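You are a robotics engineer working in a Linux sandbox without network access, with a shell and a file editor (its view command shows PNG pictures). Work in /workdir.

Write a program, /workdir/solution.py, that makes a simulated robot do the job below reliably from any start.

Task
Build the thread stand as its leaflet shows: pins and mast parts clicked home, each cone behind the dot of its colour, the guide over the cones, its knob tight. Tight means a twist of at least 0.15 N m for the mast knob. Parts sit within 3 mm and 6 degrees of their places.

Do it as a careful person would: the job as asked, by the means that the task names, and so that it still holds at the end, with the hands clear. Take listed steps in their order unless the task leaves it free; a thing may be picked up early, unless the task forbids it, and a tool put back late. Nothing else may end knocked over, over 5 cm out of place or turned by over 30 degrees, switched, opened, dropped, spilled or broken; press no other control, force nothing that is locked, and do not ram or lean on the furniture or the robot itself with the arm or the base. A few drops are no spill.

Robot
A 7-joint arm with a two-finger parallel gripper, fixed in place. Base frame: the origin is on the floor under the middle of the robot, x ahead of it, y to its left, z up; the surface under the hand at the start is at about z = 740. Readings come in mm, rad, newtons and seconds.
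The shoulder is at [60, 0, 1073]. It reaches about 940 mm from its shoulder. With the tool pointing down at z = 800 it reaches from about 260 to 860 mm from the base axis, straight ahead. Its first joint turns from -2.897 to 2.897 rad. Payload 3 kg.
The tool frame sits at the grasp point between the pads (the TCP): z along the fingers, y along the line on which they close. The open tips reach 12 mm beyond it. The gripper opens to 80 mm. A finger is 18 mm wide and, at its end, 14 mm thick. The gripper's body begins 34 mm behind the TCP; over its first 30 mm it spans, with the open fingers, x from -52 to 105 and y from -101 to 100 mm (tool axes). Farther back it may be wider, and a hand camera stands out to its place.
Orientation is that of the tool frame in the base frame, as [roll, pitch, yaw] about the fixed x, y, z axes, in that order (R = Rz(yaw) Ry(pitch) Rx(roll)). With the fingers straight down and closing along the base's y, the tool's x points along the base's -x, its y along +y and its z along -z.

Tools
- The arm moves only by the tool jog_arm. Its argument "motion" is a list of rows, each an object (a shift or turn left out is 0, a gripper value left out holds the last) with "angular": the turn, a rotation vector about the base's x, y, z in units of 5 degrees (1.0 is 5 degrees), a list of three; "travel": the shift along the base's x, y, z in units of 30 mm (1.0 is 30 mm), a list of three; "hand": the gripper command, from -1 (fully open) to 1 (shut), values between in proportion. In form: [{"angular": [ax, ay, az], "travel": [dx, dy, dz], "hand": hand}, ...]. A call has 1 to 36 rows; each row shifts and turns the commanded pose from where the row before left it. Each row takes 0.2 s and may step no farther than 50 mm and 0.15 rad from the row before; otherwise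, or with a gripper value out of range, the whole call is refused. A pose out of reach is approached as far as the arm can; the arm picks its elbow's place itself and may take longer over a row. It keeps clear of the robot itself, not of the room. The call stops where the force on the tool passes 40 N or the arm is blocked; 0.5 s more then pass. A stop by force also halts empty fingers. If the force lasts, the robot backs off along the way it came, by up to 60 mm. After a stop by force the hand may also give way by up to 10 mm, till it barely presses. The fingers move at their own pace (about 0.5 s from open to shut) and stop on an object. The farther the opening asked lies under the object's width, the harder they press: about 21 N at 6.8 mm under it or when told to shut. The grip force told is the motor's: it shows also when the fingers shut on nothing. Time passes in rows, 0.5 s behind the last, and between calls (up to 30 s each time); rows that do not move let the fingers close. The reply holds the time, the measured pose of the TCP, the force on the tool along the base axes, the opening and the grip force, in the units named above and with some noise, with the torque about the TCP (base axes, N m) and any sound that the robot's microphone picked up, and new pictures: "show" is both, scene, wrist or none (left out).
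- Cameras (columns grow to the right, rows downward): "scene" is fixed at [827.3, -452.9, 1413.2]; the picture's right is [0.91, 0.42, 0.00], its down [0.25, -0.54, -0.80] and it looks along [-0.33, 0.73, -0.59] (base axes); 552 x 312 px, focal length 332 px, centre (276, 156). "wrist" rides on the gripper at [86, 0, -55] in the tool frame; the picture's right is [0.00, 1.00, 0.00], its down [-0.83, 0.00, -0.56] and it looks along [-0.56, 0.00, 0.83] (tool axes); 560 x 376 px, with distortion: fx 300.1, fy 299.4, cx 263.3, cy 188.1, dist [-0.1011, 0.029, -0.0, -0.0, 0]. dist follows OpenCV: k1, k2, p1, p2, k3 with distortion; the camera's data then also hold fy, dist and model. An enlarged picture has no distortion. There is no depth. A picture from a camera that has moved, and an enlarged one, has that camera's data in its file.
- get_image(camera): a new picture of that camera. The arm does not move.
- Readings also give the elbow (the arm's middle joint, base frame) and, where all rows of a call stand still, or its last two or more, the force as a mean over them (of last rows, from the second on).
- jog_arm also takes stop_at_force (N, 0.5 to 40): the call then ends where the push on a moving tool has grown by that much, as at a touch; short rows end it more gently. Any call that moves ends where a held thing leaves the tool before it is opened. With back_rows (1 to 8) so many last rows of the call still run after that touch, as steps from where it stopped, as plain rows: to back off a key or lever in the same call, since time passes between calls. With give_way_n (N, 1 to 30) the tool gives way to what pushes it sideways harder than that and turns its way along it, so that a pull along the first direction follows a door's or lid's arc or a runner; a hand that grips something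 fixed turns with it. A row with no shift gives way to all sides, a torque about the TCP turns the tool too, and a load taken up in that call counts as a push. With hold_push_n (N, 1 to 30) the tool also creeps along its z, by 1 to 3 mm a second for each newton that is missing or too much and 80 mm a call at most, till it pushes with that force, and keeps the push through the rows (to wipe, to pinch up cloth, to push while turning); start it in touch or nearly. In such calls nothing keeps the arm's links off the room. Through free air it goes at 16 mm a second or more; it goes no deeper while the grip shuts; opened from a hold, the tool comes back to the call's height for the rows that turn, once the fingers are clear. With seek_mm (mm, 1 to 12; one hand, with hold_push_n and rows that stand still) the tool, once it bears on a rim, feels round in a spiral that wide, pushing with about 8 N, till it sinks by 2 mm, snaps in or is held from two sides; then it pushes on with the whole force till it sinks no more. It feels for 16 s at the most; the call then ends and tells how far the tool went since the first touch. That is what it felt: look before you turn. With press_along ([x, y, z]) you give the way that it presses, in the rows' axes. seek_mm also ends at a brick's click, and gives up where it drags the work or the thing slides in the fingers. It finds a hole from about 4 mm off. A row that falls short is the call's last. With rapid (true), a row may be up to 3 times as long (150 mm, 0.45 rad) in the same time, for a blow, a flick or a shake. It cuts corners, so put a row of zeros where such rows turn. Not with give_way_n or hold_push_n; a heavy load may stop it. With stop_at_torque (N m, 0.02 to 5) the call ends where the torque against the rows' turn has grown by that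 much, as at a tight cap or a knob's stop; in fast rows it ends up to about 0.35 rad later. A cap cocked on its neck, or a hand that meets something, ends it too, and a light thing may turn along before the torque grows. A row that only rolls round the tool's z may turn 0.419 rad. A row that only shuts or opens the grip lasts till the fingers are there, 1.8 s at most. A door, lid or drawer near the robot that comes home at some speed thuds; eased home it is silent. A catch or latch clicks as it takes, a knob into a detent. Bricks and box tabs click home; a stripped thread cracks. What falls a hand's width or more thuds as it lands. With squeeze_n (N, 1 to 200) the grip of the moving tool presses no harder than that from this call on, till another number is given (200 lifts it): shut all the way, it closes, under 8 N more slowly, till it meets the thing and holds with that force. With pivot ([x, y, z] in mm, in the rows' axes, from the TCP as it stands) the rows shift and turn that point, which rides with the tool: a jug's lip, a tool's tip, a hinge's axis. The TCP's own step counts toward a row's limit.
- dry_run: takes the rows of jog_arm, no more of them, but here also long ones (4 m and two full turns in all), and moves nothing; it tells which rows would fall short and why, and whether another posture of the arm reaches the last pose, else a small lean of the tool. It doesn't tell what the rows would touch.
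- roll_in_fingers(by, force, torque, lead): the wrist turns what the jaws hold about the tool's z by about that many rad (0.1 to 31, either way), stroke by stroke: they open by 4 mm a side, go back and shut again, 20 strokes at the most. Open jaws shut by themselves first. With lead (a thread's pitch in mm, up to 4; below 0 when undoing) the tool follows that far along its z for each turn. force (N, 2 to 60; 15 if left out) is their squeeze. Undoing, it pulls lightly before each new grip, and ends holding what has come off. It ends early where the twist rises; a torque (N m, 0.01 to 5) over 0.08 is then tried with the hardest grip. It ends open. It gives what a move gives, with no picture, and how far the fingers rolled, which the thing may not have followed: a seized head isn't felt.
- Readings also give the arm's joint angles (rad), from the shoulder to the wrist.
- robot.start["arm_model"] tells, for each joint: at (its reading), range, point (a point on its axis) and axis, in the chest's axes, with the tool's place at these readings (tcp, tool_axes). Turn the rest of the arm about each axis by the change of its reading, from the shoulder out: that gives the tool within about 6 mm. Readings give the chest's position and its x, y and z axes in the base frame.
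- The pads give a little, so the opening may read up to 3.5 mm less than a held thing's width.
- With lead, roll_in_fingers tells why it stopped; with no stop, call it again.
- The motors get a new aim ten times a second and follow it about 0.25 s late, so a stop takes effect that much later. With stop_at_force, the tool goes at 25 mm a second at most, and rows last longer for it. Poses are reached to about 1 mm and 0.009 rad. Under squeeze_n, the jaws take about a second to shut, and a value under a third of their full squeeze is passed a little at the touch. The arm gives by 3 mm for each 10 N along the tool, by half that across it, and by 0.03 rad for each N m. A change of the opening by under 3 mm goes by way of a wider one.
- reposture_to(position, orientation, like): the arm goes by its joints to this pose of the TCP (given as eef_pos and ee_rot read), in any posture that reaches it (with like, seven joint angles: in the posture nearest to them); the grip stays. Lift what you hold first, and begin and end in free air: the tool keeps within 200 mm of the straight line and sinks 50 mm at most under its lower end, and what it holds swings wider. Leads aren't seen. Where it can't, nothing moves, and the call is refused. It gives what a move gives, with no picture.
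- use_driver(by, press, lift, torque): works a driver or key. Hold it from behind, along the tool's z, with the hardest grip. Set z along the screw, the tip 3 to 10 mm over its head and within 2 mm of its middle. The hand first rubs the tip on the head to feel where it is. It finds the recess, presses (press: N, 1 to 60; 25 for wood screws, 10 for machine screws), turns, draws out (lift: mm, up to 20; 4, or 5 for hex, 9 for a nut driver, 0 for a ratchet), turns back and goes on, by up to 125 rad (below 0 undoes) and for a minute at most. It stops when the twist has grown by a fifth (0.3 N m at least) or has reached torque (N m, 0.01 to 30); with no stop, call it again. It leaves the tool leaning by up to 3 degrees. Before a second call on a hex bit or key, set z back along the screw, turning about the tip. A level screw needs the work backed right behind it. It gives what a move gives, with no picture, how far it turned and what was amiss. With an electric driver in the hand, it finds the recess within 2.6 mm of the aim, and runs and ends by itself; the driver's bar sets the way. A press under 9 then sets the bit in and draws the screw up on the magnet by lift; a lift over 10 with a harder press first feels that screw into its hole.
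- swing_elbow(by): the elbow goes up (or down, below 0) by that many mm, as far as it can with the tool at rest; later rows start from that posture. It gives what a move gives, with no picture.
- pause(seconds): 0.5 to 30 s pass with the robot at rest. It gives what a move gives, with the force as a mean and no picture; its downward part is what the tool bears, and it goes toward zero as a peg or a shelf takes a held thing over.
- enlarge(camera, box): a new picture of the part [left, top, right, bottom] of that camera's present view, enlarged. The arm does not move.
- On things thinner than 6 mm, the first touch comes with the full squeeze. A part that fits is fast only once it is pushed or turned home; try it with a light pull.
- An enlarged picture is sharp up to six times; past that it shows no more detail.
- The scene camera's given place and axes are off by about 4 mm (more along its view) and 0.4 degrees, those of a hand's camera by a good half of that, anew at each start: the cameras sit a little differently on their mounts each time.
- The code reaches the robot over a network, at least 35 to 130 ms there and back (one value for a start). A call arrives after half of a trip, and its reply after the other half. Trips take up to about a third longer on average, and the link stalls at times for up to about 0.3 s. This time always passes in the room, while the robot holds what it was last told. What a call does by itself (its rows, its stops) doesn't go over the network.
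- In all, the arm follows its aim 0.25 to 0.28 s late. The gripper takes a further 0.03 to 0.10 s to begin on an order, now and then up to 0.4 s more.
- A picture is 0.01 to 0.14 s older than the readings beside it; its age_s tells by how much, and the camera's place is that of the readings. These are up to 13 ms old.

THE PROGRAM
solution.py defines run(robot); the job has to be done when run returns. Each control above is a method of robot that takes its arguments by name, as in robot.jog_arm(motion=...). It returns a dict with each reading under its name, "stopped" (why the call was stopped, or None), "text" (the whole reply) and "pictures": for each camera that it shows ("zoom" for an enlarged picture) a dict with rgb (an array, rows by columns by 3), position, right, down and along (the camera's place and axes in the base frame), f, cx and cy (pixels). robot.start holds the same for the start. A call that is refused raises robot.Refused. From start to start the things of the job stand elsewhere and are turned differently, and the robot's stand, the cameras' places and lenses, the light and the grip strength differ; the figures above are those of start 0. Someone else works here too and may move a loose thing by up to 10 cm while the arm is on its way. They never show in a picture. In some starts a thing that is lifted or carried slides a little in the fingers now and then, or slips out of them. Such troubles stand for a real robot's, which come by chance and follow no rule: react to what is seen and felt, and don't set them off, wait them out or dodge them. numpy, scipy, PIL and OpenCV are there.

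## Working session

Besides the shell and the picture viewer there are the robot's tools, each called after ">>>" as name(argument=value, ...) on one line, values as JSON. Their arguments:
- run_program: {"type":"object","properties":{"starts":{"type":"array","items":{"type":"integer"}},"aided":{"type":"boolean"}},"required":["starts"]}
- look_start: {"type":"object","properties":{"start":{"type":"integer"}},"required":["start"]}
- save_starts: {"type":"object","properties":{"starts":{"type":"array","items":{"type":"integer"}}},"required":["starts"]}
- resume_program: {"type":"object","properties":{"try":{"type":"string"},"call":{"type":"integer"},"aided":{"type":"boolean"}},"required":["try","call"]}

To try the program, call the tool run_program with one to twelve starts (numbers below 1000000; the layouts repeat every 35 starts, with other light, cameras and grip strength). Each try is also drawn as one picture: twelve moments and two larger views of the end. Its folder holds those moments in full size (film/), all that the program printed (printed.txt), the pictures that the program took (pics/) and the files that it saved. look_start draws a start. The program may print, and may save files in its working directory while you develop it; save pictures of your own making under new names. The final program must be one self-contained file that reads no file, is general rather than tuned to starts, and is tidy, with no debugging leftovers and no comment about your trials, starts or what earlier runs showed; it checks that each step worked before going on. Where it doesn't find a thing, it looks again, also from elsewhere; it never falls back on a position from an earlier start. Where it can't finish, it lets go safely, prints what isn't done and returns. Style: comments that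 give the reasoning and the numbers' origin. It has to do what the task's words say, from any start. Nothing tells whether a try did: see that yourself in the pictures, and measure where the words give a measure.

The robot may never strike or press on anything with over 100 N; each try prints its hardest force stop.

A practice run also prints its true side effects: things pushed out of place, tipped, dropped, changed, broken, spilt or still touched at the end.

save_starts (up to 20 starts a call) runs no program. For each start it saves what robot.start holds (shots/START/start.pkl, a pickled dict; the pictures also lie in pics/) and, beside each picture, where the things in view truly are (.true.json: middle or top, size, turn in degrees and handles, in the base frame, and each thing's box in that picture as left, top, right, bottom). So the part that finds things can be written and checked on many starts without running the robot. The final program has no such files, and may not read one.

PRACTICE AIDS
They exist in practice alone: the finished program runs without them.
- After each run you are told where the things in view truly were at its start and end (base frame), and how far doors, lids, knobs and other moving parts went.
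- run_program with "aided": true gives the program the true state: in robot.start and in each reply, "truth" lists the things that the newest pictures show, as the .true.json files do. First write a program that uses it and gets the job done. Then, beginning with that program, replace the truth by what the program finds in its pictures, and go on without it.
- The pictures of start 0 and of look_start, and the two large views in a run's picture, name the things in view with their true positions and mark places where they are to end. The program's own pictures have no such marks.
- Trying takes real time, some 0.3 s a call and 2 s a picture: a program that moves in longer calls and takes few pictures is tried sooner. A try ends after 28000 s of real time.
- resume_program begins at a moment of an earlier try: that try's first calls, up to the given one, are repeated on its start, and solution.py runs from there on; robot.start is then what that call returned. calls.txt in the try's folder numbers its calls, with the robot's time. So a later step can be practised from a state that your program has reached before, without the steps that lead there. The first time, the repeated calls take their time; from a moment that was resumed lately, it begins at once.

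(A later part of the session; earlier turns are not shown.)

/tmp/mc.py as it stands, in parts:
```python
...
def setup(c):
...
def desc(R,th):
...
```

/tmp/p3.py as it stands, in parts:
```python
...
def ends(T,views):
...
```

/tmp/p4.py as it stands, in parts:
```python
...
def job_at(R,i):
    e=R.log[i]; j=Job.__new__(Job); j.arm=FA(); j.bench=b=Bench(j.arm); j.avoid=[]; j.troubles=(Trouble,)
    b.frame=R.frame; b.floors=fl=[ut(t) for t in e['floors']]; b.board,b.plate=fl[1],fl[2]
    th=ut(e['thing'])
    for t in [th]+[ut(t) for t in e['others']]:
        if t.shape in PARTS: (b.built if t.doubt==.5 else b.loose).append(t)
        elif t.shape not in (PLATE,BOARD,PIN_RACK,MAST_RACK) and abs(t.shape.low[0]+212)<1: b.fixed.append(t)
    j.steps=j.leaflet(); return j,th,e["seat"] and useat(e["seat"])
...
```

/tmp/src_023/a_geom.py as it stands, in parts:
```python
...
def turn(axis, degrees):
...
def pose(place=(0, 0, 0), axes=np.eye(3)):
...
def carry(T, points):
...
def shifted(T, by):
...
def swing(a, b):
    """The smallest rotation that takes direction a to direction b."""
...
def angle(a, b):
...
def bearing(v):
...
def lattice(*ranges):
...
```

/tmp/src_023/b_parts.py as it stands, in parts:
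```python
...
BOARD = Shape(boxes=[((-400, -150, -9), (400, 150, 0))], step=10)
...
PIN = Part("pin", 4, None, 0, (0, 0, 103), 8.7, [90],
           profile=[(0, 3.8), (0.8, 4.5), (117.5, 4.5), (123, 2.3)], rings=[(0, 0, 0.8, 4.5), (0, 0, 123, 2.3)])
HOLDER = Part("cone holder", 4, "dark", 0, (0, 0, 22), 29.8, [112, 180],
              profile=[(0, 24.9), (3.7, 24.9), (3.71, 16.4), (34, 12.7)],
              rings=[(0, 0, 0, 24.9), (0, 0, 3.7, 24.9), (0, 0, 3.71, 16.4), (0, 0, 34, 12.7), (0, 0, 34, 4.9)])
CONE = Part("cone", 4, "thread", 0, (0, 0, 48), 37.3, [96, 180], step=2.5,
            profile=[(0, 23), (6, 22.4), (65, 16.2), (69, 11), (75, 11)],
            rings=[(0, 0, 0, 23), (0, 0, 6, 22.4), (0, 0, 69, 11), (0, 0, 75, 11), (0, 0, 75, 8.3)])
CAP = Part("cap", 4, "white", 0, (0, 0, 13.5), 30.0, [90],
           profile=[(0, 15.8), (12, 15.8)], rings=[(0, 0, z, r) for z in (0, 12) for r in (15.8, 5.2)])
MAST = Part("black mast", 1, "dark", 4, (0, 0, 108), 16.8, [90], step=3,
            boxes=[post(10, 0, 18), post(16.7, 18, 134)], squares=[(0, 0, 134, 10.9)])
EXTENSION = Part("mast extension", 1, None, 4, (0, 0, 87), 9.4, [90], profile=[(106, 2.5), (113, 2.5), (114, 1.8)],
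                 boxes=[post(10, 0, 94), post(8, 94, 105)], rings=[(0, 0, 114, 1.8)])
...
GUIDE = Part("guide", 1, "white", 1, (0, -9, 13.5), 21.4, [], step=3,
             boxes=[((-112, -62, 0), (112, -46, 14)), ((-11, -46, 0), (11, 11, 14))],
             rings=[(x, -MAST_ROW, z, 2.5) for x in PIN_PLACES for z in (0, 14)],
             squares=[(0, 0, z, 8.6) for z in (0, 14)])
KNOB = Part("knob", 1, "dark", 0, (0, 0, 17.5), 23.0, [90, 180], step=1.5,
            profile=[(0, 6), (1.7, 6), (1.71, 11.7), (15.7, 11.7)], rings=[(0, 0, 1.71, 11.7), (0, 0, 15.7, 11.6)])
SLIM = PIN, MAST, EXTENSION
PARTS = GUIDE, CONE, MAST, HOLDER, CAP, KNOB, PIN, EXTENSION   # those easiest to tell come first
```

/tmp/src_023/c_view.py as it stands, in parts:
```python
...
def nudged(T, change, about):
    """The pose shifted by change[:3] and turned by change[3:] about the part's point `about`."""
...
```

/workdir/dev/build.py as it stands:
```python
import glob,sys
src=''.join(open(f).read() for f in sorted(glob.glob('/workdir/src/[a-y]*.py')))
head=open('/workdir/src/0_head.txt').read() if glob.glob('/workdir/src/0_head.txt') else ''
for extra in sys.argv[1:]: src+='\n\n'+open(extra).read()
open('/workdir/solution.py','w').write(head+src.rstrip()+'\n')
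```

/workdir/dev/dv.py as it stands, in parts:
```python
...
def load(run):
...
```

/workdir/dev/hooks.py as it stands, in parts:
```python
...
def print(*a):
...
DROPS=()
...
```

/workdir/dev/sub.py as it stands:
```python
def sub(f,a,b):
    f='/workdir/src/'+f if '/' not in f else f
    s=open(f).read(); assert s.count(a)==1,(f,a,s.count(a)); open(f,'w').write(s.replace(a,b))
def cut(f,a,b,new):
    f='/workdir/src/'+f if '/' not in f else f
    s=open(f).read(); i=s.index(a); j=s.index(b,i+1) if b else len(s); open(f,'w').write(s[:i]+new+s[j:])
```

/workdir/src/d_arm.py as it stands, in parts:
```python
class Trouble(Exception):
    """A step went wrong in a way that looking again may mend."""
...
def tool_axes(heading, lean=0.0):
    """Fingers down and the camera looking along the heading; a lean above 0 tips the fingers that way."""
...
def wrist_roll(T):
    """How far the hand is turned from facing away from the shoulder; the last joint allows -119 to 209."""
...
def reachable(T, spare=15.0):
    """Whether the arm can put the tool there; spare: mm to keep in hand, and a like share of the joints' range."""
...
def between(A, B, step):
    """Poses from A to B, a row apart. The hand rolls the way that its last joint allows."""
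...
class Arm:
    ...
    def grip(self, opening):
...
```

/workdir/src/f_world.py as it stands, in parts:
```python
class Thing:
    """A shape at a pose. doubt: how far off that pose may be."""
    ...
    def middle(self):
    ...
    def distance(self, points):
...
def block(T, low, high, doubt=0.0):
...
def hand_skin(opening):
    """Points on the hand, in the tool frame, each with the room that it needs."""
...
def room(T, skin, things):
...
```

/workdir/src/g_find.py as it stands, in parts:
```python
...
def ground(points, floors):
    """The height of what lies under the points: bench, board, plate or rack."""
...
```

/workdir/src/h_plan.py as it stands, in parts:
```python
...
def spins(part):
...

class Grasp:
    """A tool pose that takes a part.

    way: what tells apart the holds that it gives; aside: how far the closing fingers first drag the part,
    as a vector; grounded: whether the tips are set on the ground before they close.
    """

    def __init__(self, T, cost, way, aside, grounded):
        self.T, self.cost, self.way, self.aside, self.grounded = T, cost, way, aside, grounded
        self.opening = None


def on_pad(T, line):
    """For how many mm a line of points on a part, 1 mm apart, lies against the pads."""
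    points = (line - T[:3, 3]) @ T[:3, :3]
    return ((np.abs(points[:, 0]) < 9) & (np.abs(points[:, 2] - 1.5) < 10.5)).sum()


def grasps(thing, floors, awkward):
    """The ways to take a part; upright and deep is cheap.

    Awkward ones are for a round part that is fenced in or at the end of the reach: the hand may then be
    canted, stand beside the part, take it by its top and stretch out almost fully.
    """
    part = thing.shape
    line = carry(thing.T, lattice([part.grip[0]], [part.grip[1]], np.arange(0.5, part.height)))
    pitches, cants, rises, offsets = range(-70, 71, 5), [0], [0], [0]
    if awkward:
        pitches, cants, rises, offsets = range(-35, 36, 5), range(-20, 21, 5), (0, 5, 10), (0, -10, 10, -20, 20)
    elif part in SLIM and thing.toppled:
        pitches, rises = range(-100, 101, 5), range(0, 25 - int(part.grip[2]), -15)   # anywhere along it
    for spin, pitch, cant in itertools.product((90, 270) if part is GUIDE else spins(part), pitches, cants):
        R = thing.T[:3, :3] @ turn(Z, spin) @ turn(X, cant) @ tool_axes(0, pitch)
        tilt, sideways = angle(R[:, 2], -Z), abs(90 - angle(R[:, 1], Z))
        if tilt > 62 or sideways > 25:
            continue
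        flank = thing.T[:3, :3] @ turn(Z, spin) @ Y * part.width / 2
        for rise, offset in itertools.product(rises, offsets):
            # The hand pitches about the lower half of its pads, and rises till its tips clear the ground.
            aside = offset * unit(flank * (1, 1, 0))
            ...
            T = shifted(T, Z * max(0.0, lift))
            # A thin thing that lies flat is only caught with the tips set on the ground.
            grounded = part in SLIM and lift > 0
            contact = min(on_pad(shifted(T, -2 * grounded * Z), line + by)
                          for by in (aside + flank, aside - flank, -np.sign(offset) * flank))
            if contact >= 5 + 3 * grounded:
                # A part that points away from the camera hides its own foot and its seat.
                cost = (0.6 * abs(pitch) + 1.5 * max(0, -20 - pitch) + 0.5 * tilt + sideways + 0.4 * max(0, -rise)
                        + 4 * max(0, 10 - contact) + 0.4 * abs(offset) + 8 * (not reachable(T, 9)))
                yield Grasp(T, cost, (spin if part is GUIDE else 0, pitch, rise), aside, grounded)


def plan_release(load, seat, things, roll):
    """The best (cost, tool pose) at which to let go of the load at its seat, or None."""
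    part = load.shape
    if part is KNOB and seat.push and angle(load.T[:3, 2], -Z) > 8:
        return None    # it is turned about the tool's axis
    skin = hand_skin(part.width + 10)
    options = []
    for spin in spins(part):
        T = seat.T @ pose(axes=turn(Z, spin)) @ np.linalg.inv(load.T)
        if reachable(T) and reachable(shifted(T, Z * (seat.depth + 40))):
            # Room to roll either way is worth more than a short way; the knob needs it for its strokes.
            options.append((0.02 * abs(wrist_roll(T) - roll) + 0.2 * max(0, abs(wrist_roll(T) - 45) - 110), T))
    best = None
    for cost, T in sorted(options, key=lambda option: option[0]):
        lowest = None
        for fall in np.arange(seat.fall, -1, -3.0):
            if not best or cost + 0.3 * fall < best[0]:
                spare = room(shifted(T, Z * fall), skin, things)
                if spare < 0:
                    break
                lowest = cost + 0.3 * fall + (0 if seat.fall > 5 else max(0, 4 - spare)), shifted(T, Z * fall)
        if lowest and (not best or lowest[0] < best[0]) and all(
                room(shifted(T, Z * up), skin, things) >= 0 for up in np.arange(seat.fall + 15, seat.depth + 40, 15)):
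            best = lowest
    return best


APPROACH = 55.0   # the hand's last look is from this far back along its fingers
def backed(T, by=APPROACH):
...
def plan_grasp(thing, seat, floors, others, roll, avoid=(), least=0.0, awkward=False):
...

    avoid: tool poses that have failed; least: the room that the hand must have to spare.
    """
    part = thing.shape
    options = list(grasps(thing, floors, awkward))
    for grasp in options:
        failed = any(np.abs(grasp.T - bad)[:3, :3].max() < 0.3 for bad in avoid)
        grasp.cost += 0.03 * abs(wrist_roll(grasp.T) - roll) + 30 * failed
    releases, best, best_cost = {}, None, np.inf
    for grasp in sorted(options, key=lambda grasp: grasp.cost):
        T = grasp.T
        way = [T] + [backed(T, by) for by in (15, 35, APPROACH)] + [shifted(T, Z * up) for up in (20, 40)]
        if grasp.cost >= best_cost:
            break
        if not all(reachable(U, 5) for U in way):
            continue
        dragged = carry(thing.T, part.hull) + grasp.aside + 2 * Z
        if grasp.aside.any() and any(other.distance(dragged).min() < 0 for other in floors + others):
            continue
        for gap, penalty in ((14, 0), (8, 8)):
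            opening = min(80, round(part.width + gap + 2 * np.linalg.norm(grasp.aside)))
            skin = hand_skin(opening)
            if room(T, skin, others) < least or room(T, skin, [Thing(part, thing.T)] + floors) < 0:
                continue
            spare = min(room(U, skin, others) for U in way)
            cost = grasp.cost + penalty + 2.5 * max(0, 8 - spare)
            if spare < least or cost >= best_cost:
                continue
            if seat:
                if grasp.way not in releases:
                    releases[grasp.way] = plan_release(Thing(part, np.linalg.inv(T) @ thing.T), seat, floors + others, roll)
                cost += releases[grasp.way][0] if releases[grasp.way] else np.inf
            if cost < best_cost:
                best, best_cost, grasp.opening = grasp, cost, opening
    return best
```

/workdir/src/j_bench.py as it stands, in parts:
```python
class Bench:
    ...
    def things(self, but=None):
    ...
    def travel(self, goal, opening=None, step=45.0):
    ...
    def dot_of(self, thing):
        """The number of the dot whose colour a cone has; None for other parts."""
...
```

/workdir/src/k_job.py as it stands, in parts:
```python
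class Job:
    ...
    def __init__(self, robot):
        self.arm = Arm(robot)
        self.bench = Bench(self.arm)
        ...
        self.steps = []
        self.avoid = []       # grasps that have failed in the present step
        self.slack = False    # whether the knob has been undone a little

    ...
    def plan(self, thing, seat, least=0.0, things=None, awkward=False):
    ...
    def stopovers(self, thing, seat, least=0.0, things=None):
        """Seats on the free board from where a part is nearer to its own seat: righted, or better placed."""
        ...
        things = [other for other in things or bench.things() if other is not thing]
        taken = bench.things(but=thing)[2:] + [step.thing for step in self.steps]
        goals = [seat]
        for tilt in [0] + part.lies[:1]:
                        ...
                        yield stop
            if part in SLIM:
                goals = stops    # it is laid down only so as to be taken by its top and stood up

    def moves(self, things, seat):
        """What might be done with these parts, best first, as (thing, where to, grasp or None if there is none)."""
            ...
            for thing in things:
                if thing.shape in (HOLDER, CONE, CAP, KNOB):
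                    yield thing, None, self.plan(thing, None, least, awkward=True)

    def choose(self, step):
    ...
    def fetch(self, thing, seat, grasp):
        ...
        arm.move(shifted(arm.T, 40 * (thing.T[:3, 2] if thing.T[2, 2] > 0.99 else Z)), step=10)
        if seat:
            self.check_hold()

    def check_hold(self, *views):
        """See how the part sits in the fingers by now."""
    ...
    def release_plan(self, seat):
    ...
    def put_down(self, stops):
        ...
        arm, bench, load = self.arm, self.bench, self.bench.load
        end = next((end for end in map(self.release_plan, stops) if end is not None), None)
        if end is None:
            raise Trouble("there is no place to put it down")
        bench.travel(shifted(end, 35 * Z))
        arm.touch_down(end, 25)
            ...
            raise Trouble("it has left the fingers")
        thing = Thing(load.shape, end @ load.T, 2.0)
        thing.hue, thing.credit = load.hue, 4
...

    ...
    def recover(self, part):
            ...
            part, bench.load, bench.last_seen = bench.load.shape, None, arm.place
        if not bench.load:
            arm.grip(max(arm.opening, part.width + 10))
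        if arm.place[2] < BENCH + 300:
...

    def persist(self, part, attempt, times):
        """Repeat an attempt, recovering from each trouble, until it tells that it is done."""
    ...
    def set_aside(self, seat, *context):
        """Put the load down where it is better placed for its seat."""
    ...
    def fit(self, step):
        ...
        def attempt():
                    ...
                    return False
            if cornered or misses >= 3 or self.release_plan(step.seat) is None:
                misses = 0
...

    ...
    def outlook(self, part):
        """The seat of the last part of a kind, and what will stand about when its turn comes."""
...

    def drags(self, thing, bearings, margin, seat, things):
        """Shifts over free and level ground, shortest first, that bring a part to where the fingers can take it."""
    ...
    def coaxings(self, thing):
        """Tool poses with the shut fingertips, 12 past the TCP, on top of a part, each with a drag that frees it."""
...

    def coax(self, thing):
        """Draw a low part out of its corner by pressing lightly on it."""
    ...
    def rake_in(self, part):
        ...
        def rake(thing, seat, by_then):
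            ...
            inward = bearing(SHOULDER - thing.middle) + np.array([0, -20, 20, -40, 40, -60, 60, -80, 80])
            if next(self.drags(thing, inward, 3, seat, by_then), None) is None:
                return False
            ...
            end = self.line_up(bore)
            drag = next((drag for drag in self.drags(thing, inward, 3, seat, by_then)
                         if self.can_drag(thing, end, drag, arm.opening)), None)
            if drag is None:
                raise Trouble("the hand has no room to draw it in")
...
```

```bash
cd /workdir; export OMP_NUM_THREADS=1; cp -r src /tmp/src_024; sed -n 1,110p src/a_geom.py
```

```text
import copy
import functools
import itertools
import math

import cv2
import numpy as np
from scipy.optimize import least_squares
from scipy.spatial.transform import Rotation

# Lengths are in mm, forces in N. A pose is a 4 x 4 matrix; a part's own frame
# has its origin in the middle of its foot and z up its axis.

X, Y, Z = np.eye(3)


def unit(v):
    return v / np.linalg.norm(v, axis=-1, keepdims=True)


def turn(axis, degrees):
    return Rotation.from_rotvec(unit(axis) * np.radians(degrees)).as_matrix()


def pose(place=(0, 0, 0), axes=np.eye(3)):
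    T = np.eye(4)
    T[:3, :3], T[:3, 3] = axes, place
    return T


def carry(T, points):
    return np.asarray(points, float) @ T[:3, :3].T + T[:3, 3]


def shifted(T, by):
    return pose(T[:3, 3] + by, T[:3, :3])


def swing(a, b):
    """The smallest rotation that takes direction a to direction b."""
    normal = np.cross(a, b)
    size = np.linalg.norm(normal)
    if size < 1e-9:
        return np.eye(3) if a @ b > 0 else turn(np.cross(a, X + 0.3 * Y + 0.1 * Z), 180)
    return Rotation.from_rotvec(normal / size * np.arctan2(size, a @ b)).as_matrix()


def rotation(A, B):
    """The turn from pose A to pose B, as a vector in degrees."""
    return Rotation.from_matrix(B[:3, :3] @ A[:3, :3].T).as_rotvec(degrees=True)


def angle(a, b):
    return np.degrees(np.arccos(np.clip(unit(a) @ unit(b), -1, 1)))


def bearing(v):
    return np.degrees(np.arctan2(v[1], v[0]))


def wrap(degrees, period=360):
    return (degrees + period / 2) % period - period / 2


def lattice(*ranges):
    return np.stack(np.meshgrid(*ranges, indexing="ij"), -1).reshape(-1, len(ranges))


def beyond(gaps):
    """Signed distance from a solid, given how far points lie outside it in square directions."""
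    return np.sqrt(sum(np.maximum(gap, 0) ** 2 for gap in gaps)) + np.minimum(functools.reduce(np.maximum, gaps), 0)


def box_distance(points, low, high):
    """Signed distance from a box, below 0 inside."""
    return beyond([np.maximum(a - points[..., k], points[..., k] - b) for k, (a, b) in enumerate(zip(low, high))])


def box_skin(low, high, step):
    """Points spread over a box's faces."""
    points = lattice(*[np.linspace(a, b, int((b - a) / step) + 2) for a, b in zip(low, high)])
    return points[box_distance(points, low, high) > -1e-6]


class Shape:
    """A part as a solid of revolution and boxes, with the edges a camera sees on it.

    profile: (z, radius) pairs up the axis; boxes: (low, high) corners, their edges used if `edged`;
    rings: (x, y, z, radius) of round edges; squares: (x, y, z, side) of square ones.
    """

    paint = None

    def __init__(self, profile=(), boxes=(), rings=(), squares=(), step=2.0, edged=True):
        self.profile = np.array(profile, float).reshape(-1, 2)
        self.boxes = np.array(boxes, float).reshape(-1, 2, 3)
        self.step = step
        lines = [np.zeros((0, 6))]
        for x, y, z, radius in rings:
            a = np.linspace(0, 2 * np.pi, max(16, int(6.3 * radius / step)), endpoint=False)
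            c, s = np.cos(a), np.sin(a)
            lines.append(np.c_[x + radius * c, y + radius * s, z + 0 * a, -s, c, 0 * a])
        for x, y, z, side in squares:
            for k in range(4):
                R = turn(Z, 90 * k)
                lines.append(self._line([x, y, z] + R @ [side / 2, -side / 2, 0], R @ Y * side))
        for low, high in self.boxes if edged else ():
            for k, way in enumerate(np.diag(high - low)):
                for corner in lattice(*[(low[i],) if i == k else (low[i], high[i]) for i in range(3)]):
                    lines.append(self._line(corner, way))
```

```bash
cd /workdir; export OMP_NUM_THREADS=1; cat > /tmp/e.py <<'EOF'
exec(open('/workdir/dev/sub.py').read())
sub('b_parts.py','''SLIM = PIN, MAST, EXTENSION
''','''SLIM, SQUAT = (PIN, MAST, EXTENSION), (HOLDER, CONE, CAP, KNOB)
''')
cut('h_plan.py','class Grasp:','def on_pad','''class Grasp:
    """A tool pose that takes a part.

    way: what tells apart the holds that it gives; aside: how far the closing fingers first drag the part,
    as a vector; span: the opening that the part just fills; grounded: whether the tips are set on the ground
    before they close.
    """

    def __init__(self, T, cost, way, aside, span, grounded):
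        self.T, self.cost, self.way, self.aside, self.span, self.grounded = T, cost, way, aside, span, grounded
        self.opening = None


''')
cut('h_plan.py','''    Awkward ones are''','''    for spin, pitch, cant in''','''    Awkward ones are for a part that is fenced in or at the end of the reach: the hand may then be
    canted, stand beside the part, take it by its top and stretch out almost fully.
    """
    part = thing.shape
    line = carry(thing.T, lattice([part.grip[0]], [part.grip[1]], np.arange(0.5, part.height)))
    if thing.toppled:
        most = 95 if part is HOLDER else 180    # beyond that the fingers would close on its flange
        pitches = range(-most, most + 1, 10 if awkward else 5)
        rises = range(0, 25 - int(part.grip[2]), -15) if part in SLIM else [0]    # anywhere along it
        cants, offsets = ((0, -15, 15, -30, 30), (0, -15, 15)) if awkward else ([0], [0])
    elif awkward:
        pitches, rises, cants, offsets = range(-35, 36, 5), (0, 5, 10), range(-20, 21, 5), (0, -10, 10, -20, 20)
    else:
        pitches, rises, cants, offsets = range(-70, 71, 5), [0], [0], [0]
''')
sub('h_plan.py','''+ 4 * max(0, 10 - contact) + 0.4 * abs(offset) + 8 * (not reachable(T, 9)))
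                yield Grasp(T, cost, (spin if part is GUIDE else 0, pitch, rise), aside, grounded)''','''+ 4 * max(0, 10 - contact) + 0.4 * abs(offset) + 8 * (not reachable(T, 9)))
                skew = abs(cant) * thing.toppled    # the closing fingers turn it by that much
                yield Grasp(T, cost + skew, (spin if part is GUIDE else 0, pitch, rise), aside,
                            part.width + 2 * abs(offset) + 0.45 * skew, grounded)''')
sub('h_plan.py','round(part.width + gap + 2 * np.linalg.norm(grasp.aside))','round(grasp.span + gap)')
cut('h_plan.py','def plan_release','''    best = None
    for cost, T in sorted(options''','''def releases(load, seat):
    """The tool poses that put the load on its seat, each with a cost."""
    part = load.shape
    for spin in spins(part):
        T = seat.T @ pose(axes=turn(Z, spin)) @ np.linalg.inv(load.T)
        yield 0, T
        if part in SQUAT and seat.on.shape is BOARD and angle(T[:3, 2], -Z) > 22:
            # It may be set on its rim, tipped by up to 24 degrees so as to spare the hand as much: it falls flat.
            for by in 12, 24:
                U = pose(axes=turn(np.cross(Z, T[:3, 2]), by) @ T[:3, :3])
                flat, tipped = (carry(V @ load.T, part.hull) for V in (T, U))
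                yield by / 2, shifted(U, (flat - tipped)[tipped[:, 2].argmin()])


def plan_release(load, seat, things, roll):
    """The best (cost, tool pose) at which to let go of the load at its seat, or None."""
    part = load.shape
    if part is KNOB and seat.push and angle(load.T[:3, 2], -Z) > 8:
        return None    # it is turned about the tool's axis
    skin = hand_skin(part.width + 10)
    options = []
    for cost, T in releases(load, seat):
        if reachable(T) and reachable(shifted(T, Z * (seat.depth + 40))):
            # Room to roll either way is worth more than a short way; the knob needs it for its strokes.
            options.append((cost + 0.02 * abs(wrist_roll(T) - roll) + 0.2 * max(0, abs(wrist_roll(T) - 45) - 110), T))
''')
sub('h_plan.py','    releases, best, best_cost = {}, None, np.inf','    ends, best, best_cost = {}, None, np.inf')
sub('h_plan.py','''                if grasp.way not in releases:
                    releases[grasp.way] = plan''','''                if grasp.way not in ends:
                    ends[grasp.way] = plan''')
sub('h_plan.py','cost += releases[grasp.way][0] if releases[grasp.way] else np.inf','cost += ends[grasp.way][0] if ends[grasp.way] else np.inf')
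sub('k_job.py','''        self.slack = False ''','''        self.reserved = []    # room that the hand will need in it
        self.slack = False ''')
sub('k_job.py','''[step.thing for step in self.steps]
        goals = [seat]''','''[step.thing for step in self.steps] + self.reserved
        goals = [seat]''')
sub('k_job.py','''            if part in SLIM:
                goals = stops    # it is laid down only so as to be taken by its top and stood up
''','''            # A slim part is laid down only so as to be taken by its top and stood up.
            goals = stops + [seat] * (part in SQUAT)

    def in_the_way(self, thing):
        """The loose neighbours that keep the hand from a part. Its room is kept free of them from then on."""
        bench = self.bench
        near = sorted((other for other in bench.loose if other is not thing and other.shape not in SLIM
                       and math.dist(other.middle, thing.middle) < 200), key=lambda other: math.dist(other.middle, thing.middle))
        for count in range(1, len(near) + 1):
            grasp = self.plan(thing, None, 0, [other for other in bench.things() if other not in near[:count]])
            if grasp:
                self.reserved = [block(grasp.T, (-60, -110, -200), (110, 110, 30))]
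                way, skin = [backed(grasp.T, by) for by in (0, 25, APPROACH)], hand_skin(grasp.opening)
                return [other for other in near[:count] if min(room(T, skin, [other]) for T in way) < 2]
        return []
''')
sub('k_job.py','''                if thing.shape in (HOLDER, CONE, CAP, KNOB):
                    yield thing, None, self.plan(thing, None, least, awkward=True)
''','''                if thing.toppled or thing.shape in SQUAT:
                    yield thing, None, self.plan(thing, None, least, awkward=True)
        for thing in things:
            for other in self.in_the_way(thing):
                for stop in self.stopovers(other, self.outlook(other.shape)[0]):
                    yield other, stop, self.plan(other, stop)
''')
sub('k_job.py','''        if seat:
            self.check_hold()''','''        if seat or thing.toppled:
            self.check_hold()''')
cut('k_job.py','''        end = next((end for end in map(self.release_plan''','''        bench.travel(shifted(end, 35''','''        for stop in stops:
            end = self.release_plan(stop)
            if end is not None:
                break
        else:
            raise Trouble("there is no place to put it down")
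''')
sub('k_job.py','''thing = Thing(load.shape, end @ load.T, 2.0)''','''thing = Thing(load.shape, stop.T, 2.0)''')
sub('k_job.py','''            if cornered or misses >= 3''','''            if bench.load.shape is not step.part or bench.dot_of(bench.load) != step.dot:
                self.set_aside(self.outlook(bench.load.shape)[0])
                return False
            if cornered or misses >= 3''')
sub('k_job.py','''        self.avoid = []
        if not self.persist(step.part''','''        self.avoid, self.reserved = [], []
        if not self.persist(step.part''')
EOF
python3 /tmp/e.py
sed -i 's/j.avoid=\[\];/j.avoid=[]; j.reserved=[];/' /tmp/p4.py
cat > /tmp/mc2.py <<'EOF'
exec(open('/tmp/mc.py').read())
def chain(j,th,seat,verb=False):
    b=j.bench; path=[]
    for _ in range(6):
        mv=next(((t,s,g) for t,s,g in j.moves([th],seat) if g),None)
        if mv is None:
            c=next(j.coaxings(th),None) if th.toppled or th.shape.height<40 else None
            if c is None: return path+['FAIL']
            path.append('coax%d'%np.linalg.norm(c[1])); th.T=shifted(th.T,c[1]); continue
        t,s,g=mv
        if s is seat: return path+['seat%d'%g.way[1]]
        if s is None:
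            L=np.linalg.inv(g.T)@shifted(t.T,g.aside)
            if t.toppled: L=nudged(L,np.r_[0,0,0,Rotation.from_matrix(swing(L[:3,2],L[:3,2]*(1,0,1))).as_rotvec()],carry(np.linalg.inv(L),np.zeros(3))) if 0 else pose(axes=swing(L[:3,2],L[:3,2]*(1,0,1)))@L
            b.loose.remove(t); b.load=Thing(t.shape,L)
            s=next((s for s in j.stopovers(Thing(t.shape,g.T@L),seat) if j.release_plan(s) is not None),None)
            b.load=None; b.loose.append(t); path.append('awk')
            if s is None: return path+['NOSTOP']
        path.append(('' if t is th else t.shape.name+':')+'stop%.0f'%angle(s.T[:3,2],Z)); t.T=s.T
    return path+['LOOP']
def one(k):
    c=C[k]; R,j,th,seat=setup(c); t=time.time(); d=desc(R,th); tilt=round(angle(th.T[:3,2],Z))
    p=chain(j,th,seat); print(k,c[0][9:],d,' '.join(p),'%.0fs'%(time.time()-t),flush=True)
C=pickle.load(open('/tmp/mc.pkl','rb'))
if __name__=='__main__':
    idx=eval(sys.argv[1])
    with Pool(2) as p: p.map(one,idx,1)
EOF
(timeout 560 python3 /tmp/mc2.py "[k for k,c in enumerate(C) if c[0] in ('024_start4','024_start18')]" > /tmp/mc2.txt 2>&1); sort -n /tmp/mc2.txt | cut -c1-130
```

```text
44 4 cap [182, -12, -10] tilt 90 yaw -116 FAIL 30s
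45 4 cap [174, -176, -10] tilt 90 yaw 127 seat55 0s
46 4 knob [354, -140, -18] tilt 0 yaw -28 seat0 0s
47 4 knob [442, -110, -23] tilt 90 yaw 81 stop90 stop0 seat0 12s
48 4 pin [201, 159, -30] tilt 90 yaw 33 stop0 seat0 1s
49 4 pin [48, 35, 2] tilt 90 yaw -6 stop0 seat0 2s
50 4 pin [237, 76, -1] tilt 90 yaw -14 stop90 stop0 seat0 22s
51 4 pin [256, -91, -21] tilt 90 yaw -106 stop0 seat0 2s
52 4 pin [155, 63, -21] tilt 90 yaw -70 stop90 stop0 seat0 15s
53 4 pin [266, -89, -21] tilt 90 yaw -180 awk stop90 stop0 seat0 15s
54 4 cone holder [408, 125, -17] tilt 112 yaw -69 stop0 seat0 3s
55 4 cone holder [478, 170, -17] tilt 112 yaw 97 FAIL 12s
56 4 pin [70, 33, 2] tilt 90 yaw -77 stop90 stop0 seat0 48s
57 4 pin [281, 69, -1] tilt 90 yaw -7 awk stop0 seat0 8s
58 4 cone holder [267, -170, -9] tilt 0 yaw -28 seat0 2s
59 4 cone holder [276, -132, -8] tilt 112 yaw 139 stop112 stop0 seat0 7s
60 4 cone holder [0, -2, 16] tilt 112 yaw 25 FAIL 18s
61 4 cone holder [67, -2, 15] tilt 0 yaw -28 FAIL 232s
62 4 cone holder [462, 134, -17] tilt 112 yaw -72 awk stop112 stop0 seat0 4s
63 4 cone holder [61, -11, 15] tilt 0 yaw -28 FAIL 255s
64 4 cone [-197, -10, -7] tilt 96 yaw -156 awk stop96 seat55 8s
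65 4 cone [-197, -59, 12] tilt 0 yaw -28 seat0 1s
66 4 cone [-329, 25, 12] tilt 0 yaw -28 seat-10 1s
67 4 cone [-310, 32, 12] tilt 180 yaw 152 FAIL 130s
68 4 cone [-241, 26, 12] tilt 180 yaw 152 FAIL 166s
69 4 cone [-198, 81, -7] tilt 96 yaw 67 stop0 seat0 2s
70 4 cone [-323, -55, -7] tilt 96 yaw 41 seat50 1s
72 4 cap [236, -162, -10] tilt 90 yaw -19 seat40 0s
73 4 cap [305, -138, -10] tilt 90 yaw -173 seat85 0s
74 4 cap [-301, -179, -10] tilt 90 yaw 7 stop0 seat0 1s
75 4 cap [-169, -92, -20] tilt 0 yaw -28 seat-5 0s
76 4 cap [-364, -130, -10] tilt 90 yaw 44 seat40 0s
77 4 cap [-176, -88, -10] tilt 90 yaw 118 awk stop90 seat40 13s
```

```bash
cd /workdir; export OMP_NUM_THREADS=1; cat > /tmp/e.py <<'EOF'
exec(open('/workdir/dev/sub.py').read())
cut('k_job.py','    def drags(self','    def coax(self','''    def drags(self, thing, bearings, margin):
        """Shifts of a part over free and level ground, shortest first."""
        hull, others = carry(thing.T, thing.shape.hull), self.bench.things(but=thing)
        for length, way in lattice((20, 30, 40, 50, 60, 80, 100, 120, 140, 160), bearings):
            drag = turn(Z, way) @ X * length
            steps = np.linspace(0, 1, 12)[1:, None, None] * drag
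            if (not np.ptp(ground((hull + thing.middle) / 2 + steps, self.bench.floors))
                    and min(other.distance(hull + steps + 4 * Z).min() for other in others) > margin):
                yield drag

    def can_drag(self, thing, T, drag, opening):
        """Whether the hand has reach and room for drawing a part along from that tool pose."""
        skin, others = hand_skin(opening), self.bench.things(but=thing)
        return all(reachable(U, 5) and room(U, skin, others) >= 0 for U in between(T, shifted(T, drag), 10)[::-1])

    def coaxings(self, thing):
        """Tool poses with the shut fingertips on top of a part, each with a drag after which it can be taken."""
        part, others = thing.shape, self.bench.things(but=thing)
        along = turn(Z, bearing(thing.T[:3, 2]))
        places = lattice([0, -0.3, 0.3] if thing.toppled else [0], (0, -6, 6), [0]) * (part.height, 1, 0) @ along.T
        places += (*thing.middle[:2], carry(thing.T, part.hull)[:, 2].max())
        touches = []
        for lean, place, by in itertools.product((0, -25, 25, -45), places, range(0, 360, 30)):
            R = along @ tool_axes(by, lean)
            T = pose(place - 12 * R[:, 2] + 9 * abs(R[2, 0]) * Z, R)    # the tips are 12 past the TCP and 18 wide
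            if self.can_drag(thing, T, 40 * Z, 0) and self.can_drag(thing, T, 0 * Z, 0):
                touches.append(T)
        for drag in self.drags(thing, bearing(along[:, 0]) + np.arange(0, 360, 30), -3.5) if touches else ():
            T = next((T for T in touches if self.can_drag(thing, T, drag, 0)), None)
            if T is not None and self.plan(Thing(part, shifted(thing.T, drag)), None, 3, others):
                yield T, drag

''')
cut('k_job.py','''            if next(self.drags(thing, inward''','''            if not bench.load:
                options''','''
            def drags():
                return (drag for drag in self.drags(thing, inward, 3)
                        if self.plan(Thing(part, shifted(thing.T, drag)), seat, 4, by_then))

            if next(drags(), None) is None:
                return False
''')
cut('k_job.py','''            drag = next((drag for drag in self.drags(thing, inward''','''            if drag is None:''','''            drag = next((drag for drag in drags() if self.can_drag(thing, end, drag, arm.opening)), None)
''')
EOF
python3 /tmp/e.py
(timeout 570 python3 /tmp/mc2.py "[k for k,c in enumerate(C) if c[0] in ('024_start18','024_start11','024_start15') and setup(c)[2].shape in SLIM]" > /tmp/mc2.txt 2>&1); sort -n /tmp/mc2.txt | cut -c1-130
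```

```text
88 11 pin [156, 69, -22] tilt 90 yaw 133 awk stop90 stop0 seat0 5s
89 11 pin [168, 54, -22] tilt 90 yaw 78 FAIL 5s
90 11 pin [230, -34, -22] tilt 90 yaw 168 coax49 stop90 stop0 seat0 65s
91 11 pin [-50, -73, -22] tilt 90 yaw 14 awk stop90 stop0 seat0 35s
92 11 pin [160, 15, -22] tilt 90 yaw -102 coax59 stop0 seat0 10s
93 11 pin [118, 31, 2] tilt 90 yaw 49 stop90 stop0 seat0 9s
98 11 pin [95, -31, 2] tilt 90 yaw 39 stop0 seat0 2s
99 11 pin [353, 171, -31] tilt 90 yaw 79 FAIL 2s
120 11 black mast [197, -143, -18] tilt 90 yaw 111 stop90 stop0 seat0 37s
121 11 black mast [286, 70, 3] tilt 90 yaw -7 stop90 stop0 seat0 37s
122 11 black mast [179, 7, -18] tilt 90 yaw 115 awk stop90 stop0 seat0 36s
123 11 black mast [211, -45, -18] tilt 90 yaw -27 stop90 stop0 seat0 39s
124 11 mast extension [344, -75, -21] tilt 90 yaw 65 stop0 seat0 3s
125 11 mast extension [1, 117, -30] tilt 90 yaw -5 FAIL 2s
126 11 mast extension [231, -62, -21] tilt 90 yaw -142 stop0 seat0 4s
127 11 mast extension [468, -101, -30] tilt 90 yaw 131 stop0 seat0 0s
132 15 pin [241, 173, -31] tilt 90 yaw 123 FAIL 2s
133 15 pin [253, 157, -31] tilt 90 yaw 49 FAIL 2s
134 15 pin [44, -4, 2] tilt 90 yaw -167 stop0 seat0 8s
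135 15 pin [205, 184, -31] tilt 90 yaw 166 FAIL 2s
136 15 pin [193, -105, -22] tilt 90 yaw 72 stop90 stop0 seat0 8s
137 15 pin [321, 232, -31] tilt 90 yaw 159 FAIL 1s
142 15 pin [0, -11, 2] tilt 90 yaw 131 awk NOSTOP 28s
143 15 pin [455, -68, -30] tilt 90 yaw 122 awk stop90 stop0 seat0 9s
160 15 black mast [320, -58, -18] tilt 90 yaw -35 stop0 seat0 1s
161 15 black mast [240, -26, -18] tilt 90 yaw 173 coax19 stop90 stop0 seat0 32s
162 15 black mast [256, 69, 2] tilt 90 yaw -176 stop0 seat0 2s
163 15 black mast [235, -18, -18] tilt 90 yaw -4 awk stop90 stop0 seat0 27s
164 15 mast extension [349, 43, -21] tilt 90 yaw -169 FAIL 2s
165 15 mast extension [192, -58, -21] tilt 90 yaw 146 stop90 stop0 seat0 31s
166 15 mast extension [273, -72, -21] tilt 90 yaw 166 stop0 seat0 1s
167 15 mast extension [335, -109, -21] tilt 90 yaw 50 stop90 stop0 seat0 30s
216 18 pin [118, 26, 8] tilt 90 yaw 81 stop0 seat0 3s
217 18 pin [209, -102, -16] tilt 90 yaw -75 stop0 seat0 1s
218 18 pin [39, -27, 8] tilt 90 yaw 28 stop0 seat0 3s
219 18 pin [268, 157, -25] tilt 90 yaw -169 awk stop90 stop0 seat0 10s
220 18 pin [101, 17, 8] tilt 90 yaw 16 stop90 stop0 seat0 13s
221 18 pin [70, -5, 8] tilt 90 yaw 38 stop0 seat0 3s
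226 18 pin [337, -39, -16] tilt 90 yaw 5 stop0 seat0 1s
227 18 pin [409, 121, -25] tilt 90 yaw 175 awk stop90 stop0 seat0 9s
248 18 black mast [180, -19, -12] tilt 90 yaw -75 stop0 seat0 0s
249 18 black mast [184, -138, -12] tilt 90 yaw 136 stop0 seat0 1s
250 18 black mast [285, -104, -12] tilt 90 yaw 34 stop0 seat0 1s
251 18 black mast [166, -140, -12] tilt 90 yaw -36 stop0 seat0 1s
252 18 mast extension [293, -58, -15] tilt 90 yaw 11 stop0 seat0 2s
253 18 mast extension [320, -79, -15] tilt 90 yaw -71 stop0 seat0 2s
254 18 mast extension [286, -45, -15] tilt 90 yaw -157 stop0 seat0 1s
255 18 mast extension [149, -84, -15] tilt 90 yaw -107 awk stop90 stop0 seat0 18s
```

```bash
cd /workdir; export OMP_NUM_THREADS=1; ls runs | tail -3; grep -n "def coaxings\|def in_the_way\|def releases\|def touch_down" src/*.py; cat > /tmp/h1.py <<'EOF'
ONLY=(0,4,8,16,17,18,19); DROPS=(0,4,8,19); DROP_TILT=40; CPU_LIMIT=900
EOF
python3 dev/build.py dev/hooks.py /tmp/h1.py; python3 - <<'EOF'
import ast,builtins
src=open('/workdir/solution.py').read(); t=ast.parse(src)
names={n.id for n in ast.walk(t) if isinstance(n,ast.Name) and isinstance(n.ctx,ast.Load)}
defs={n.id for n in ast.walk(t) if isinstance(n,ast.Name) and isinstance(n.ctx,ast.Store)}|{n.name for n in ast.walk(t) if isinstance(n,(ast.FunctionDef,ast.ClassDef))}|{n.arg for n in ast.walk(t) if isinstance(n,ast.arg)}|{(a.asname or a.name) for n in ast.walk(t) if isinstance(n,(ast.Import,ast.ImportFrom)) for a in n.names}|{n.name for n in ast.walk(t) if isinstance(n,ast.ExceptHandler)}
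print(names-defs-set(dir(builtins)))
EOF
```

```text
024_start17
024_start18
024_start4
src/d_arm.py:181:    def touch_down(self, T, beyond):
src/h_plan.py:93:def releases(load, seat):
src/k_job.py:40:    def in_the_way(self, thing):
src/k_job.py:484:    def coaxings(self, thing):
set()
```

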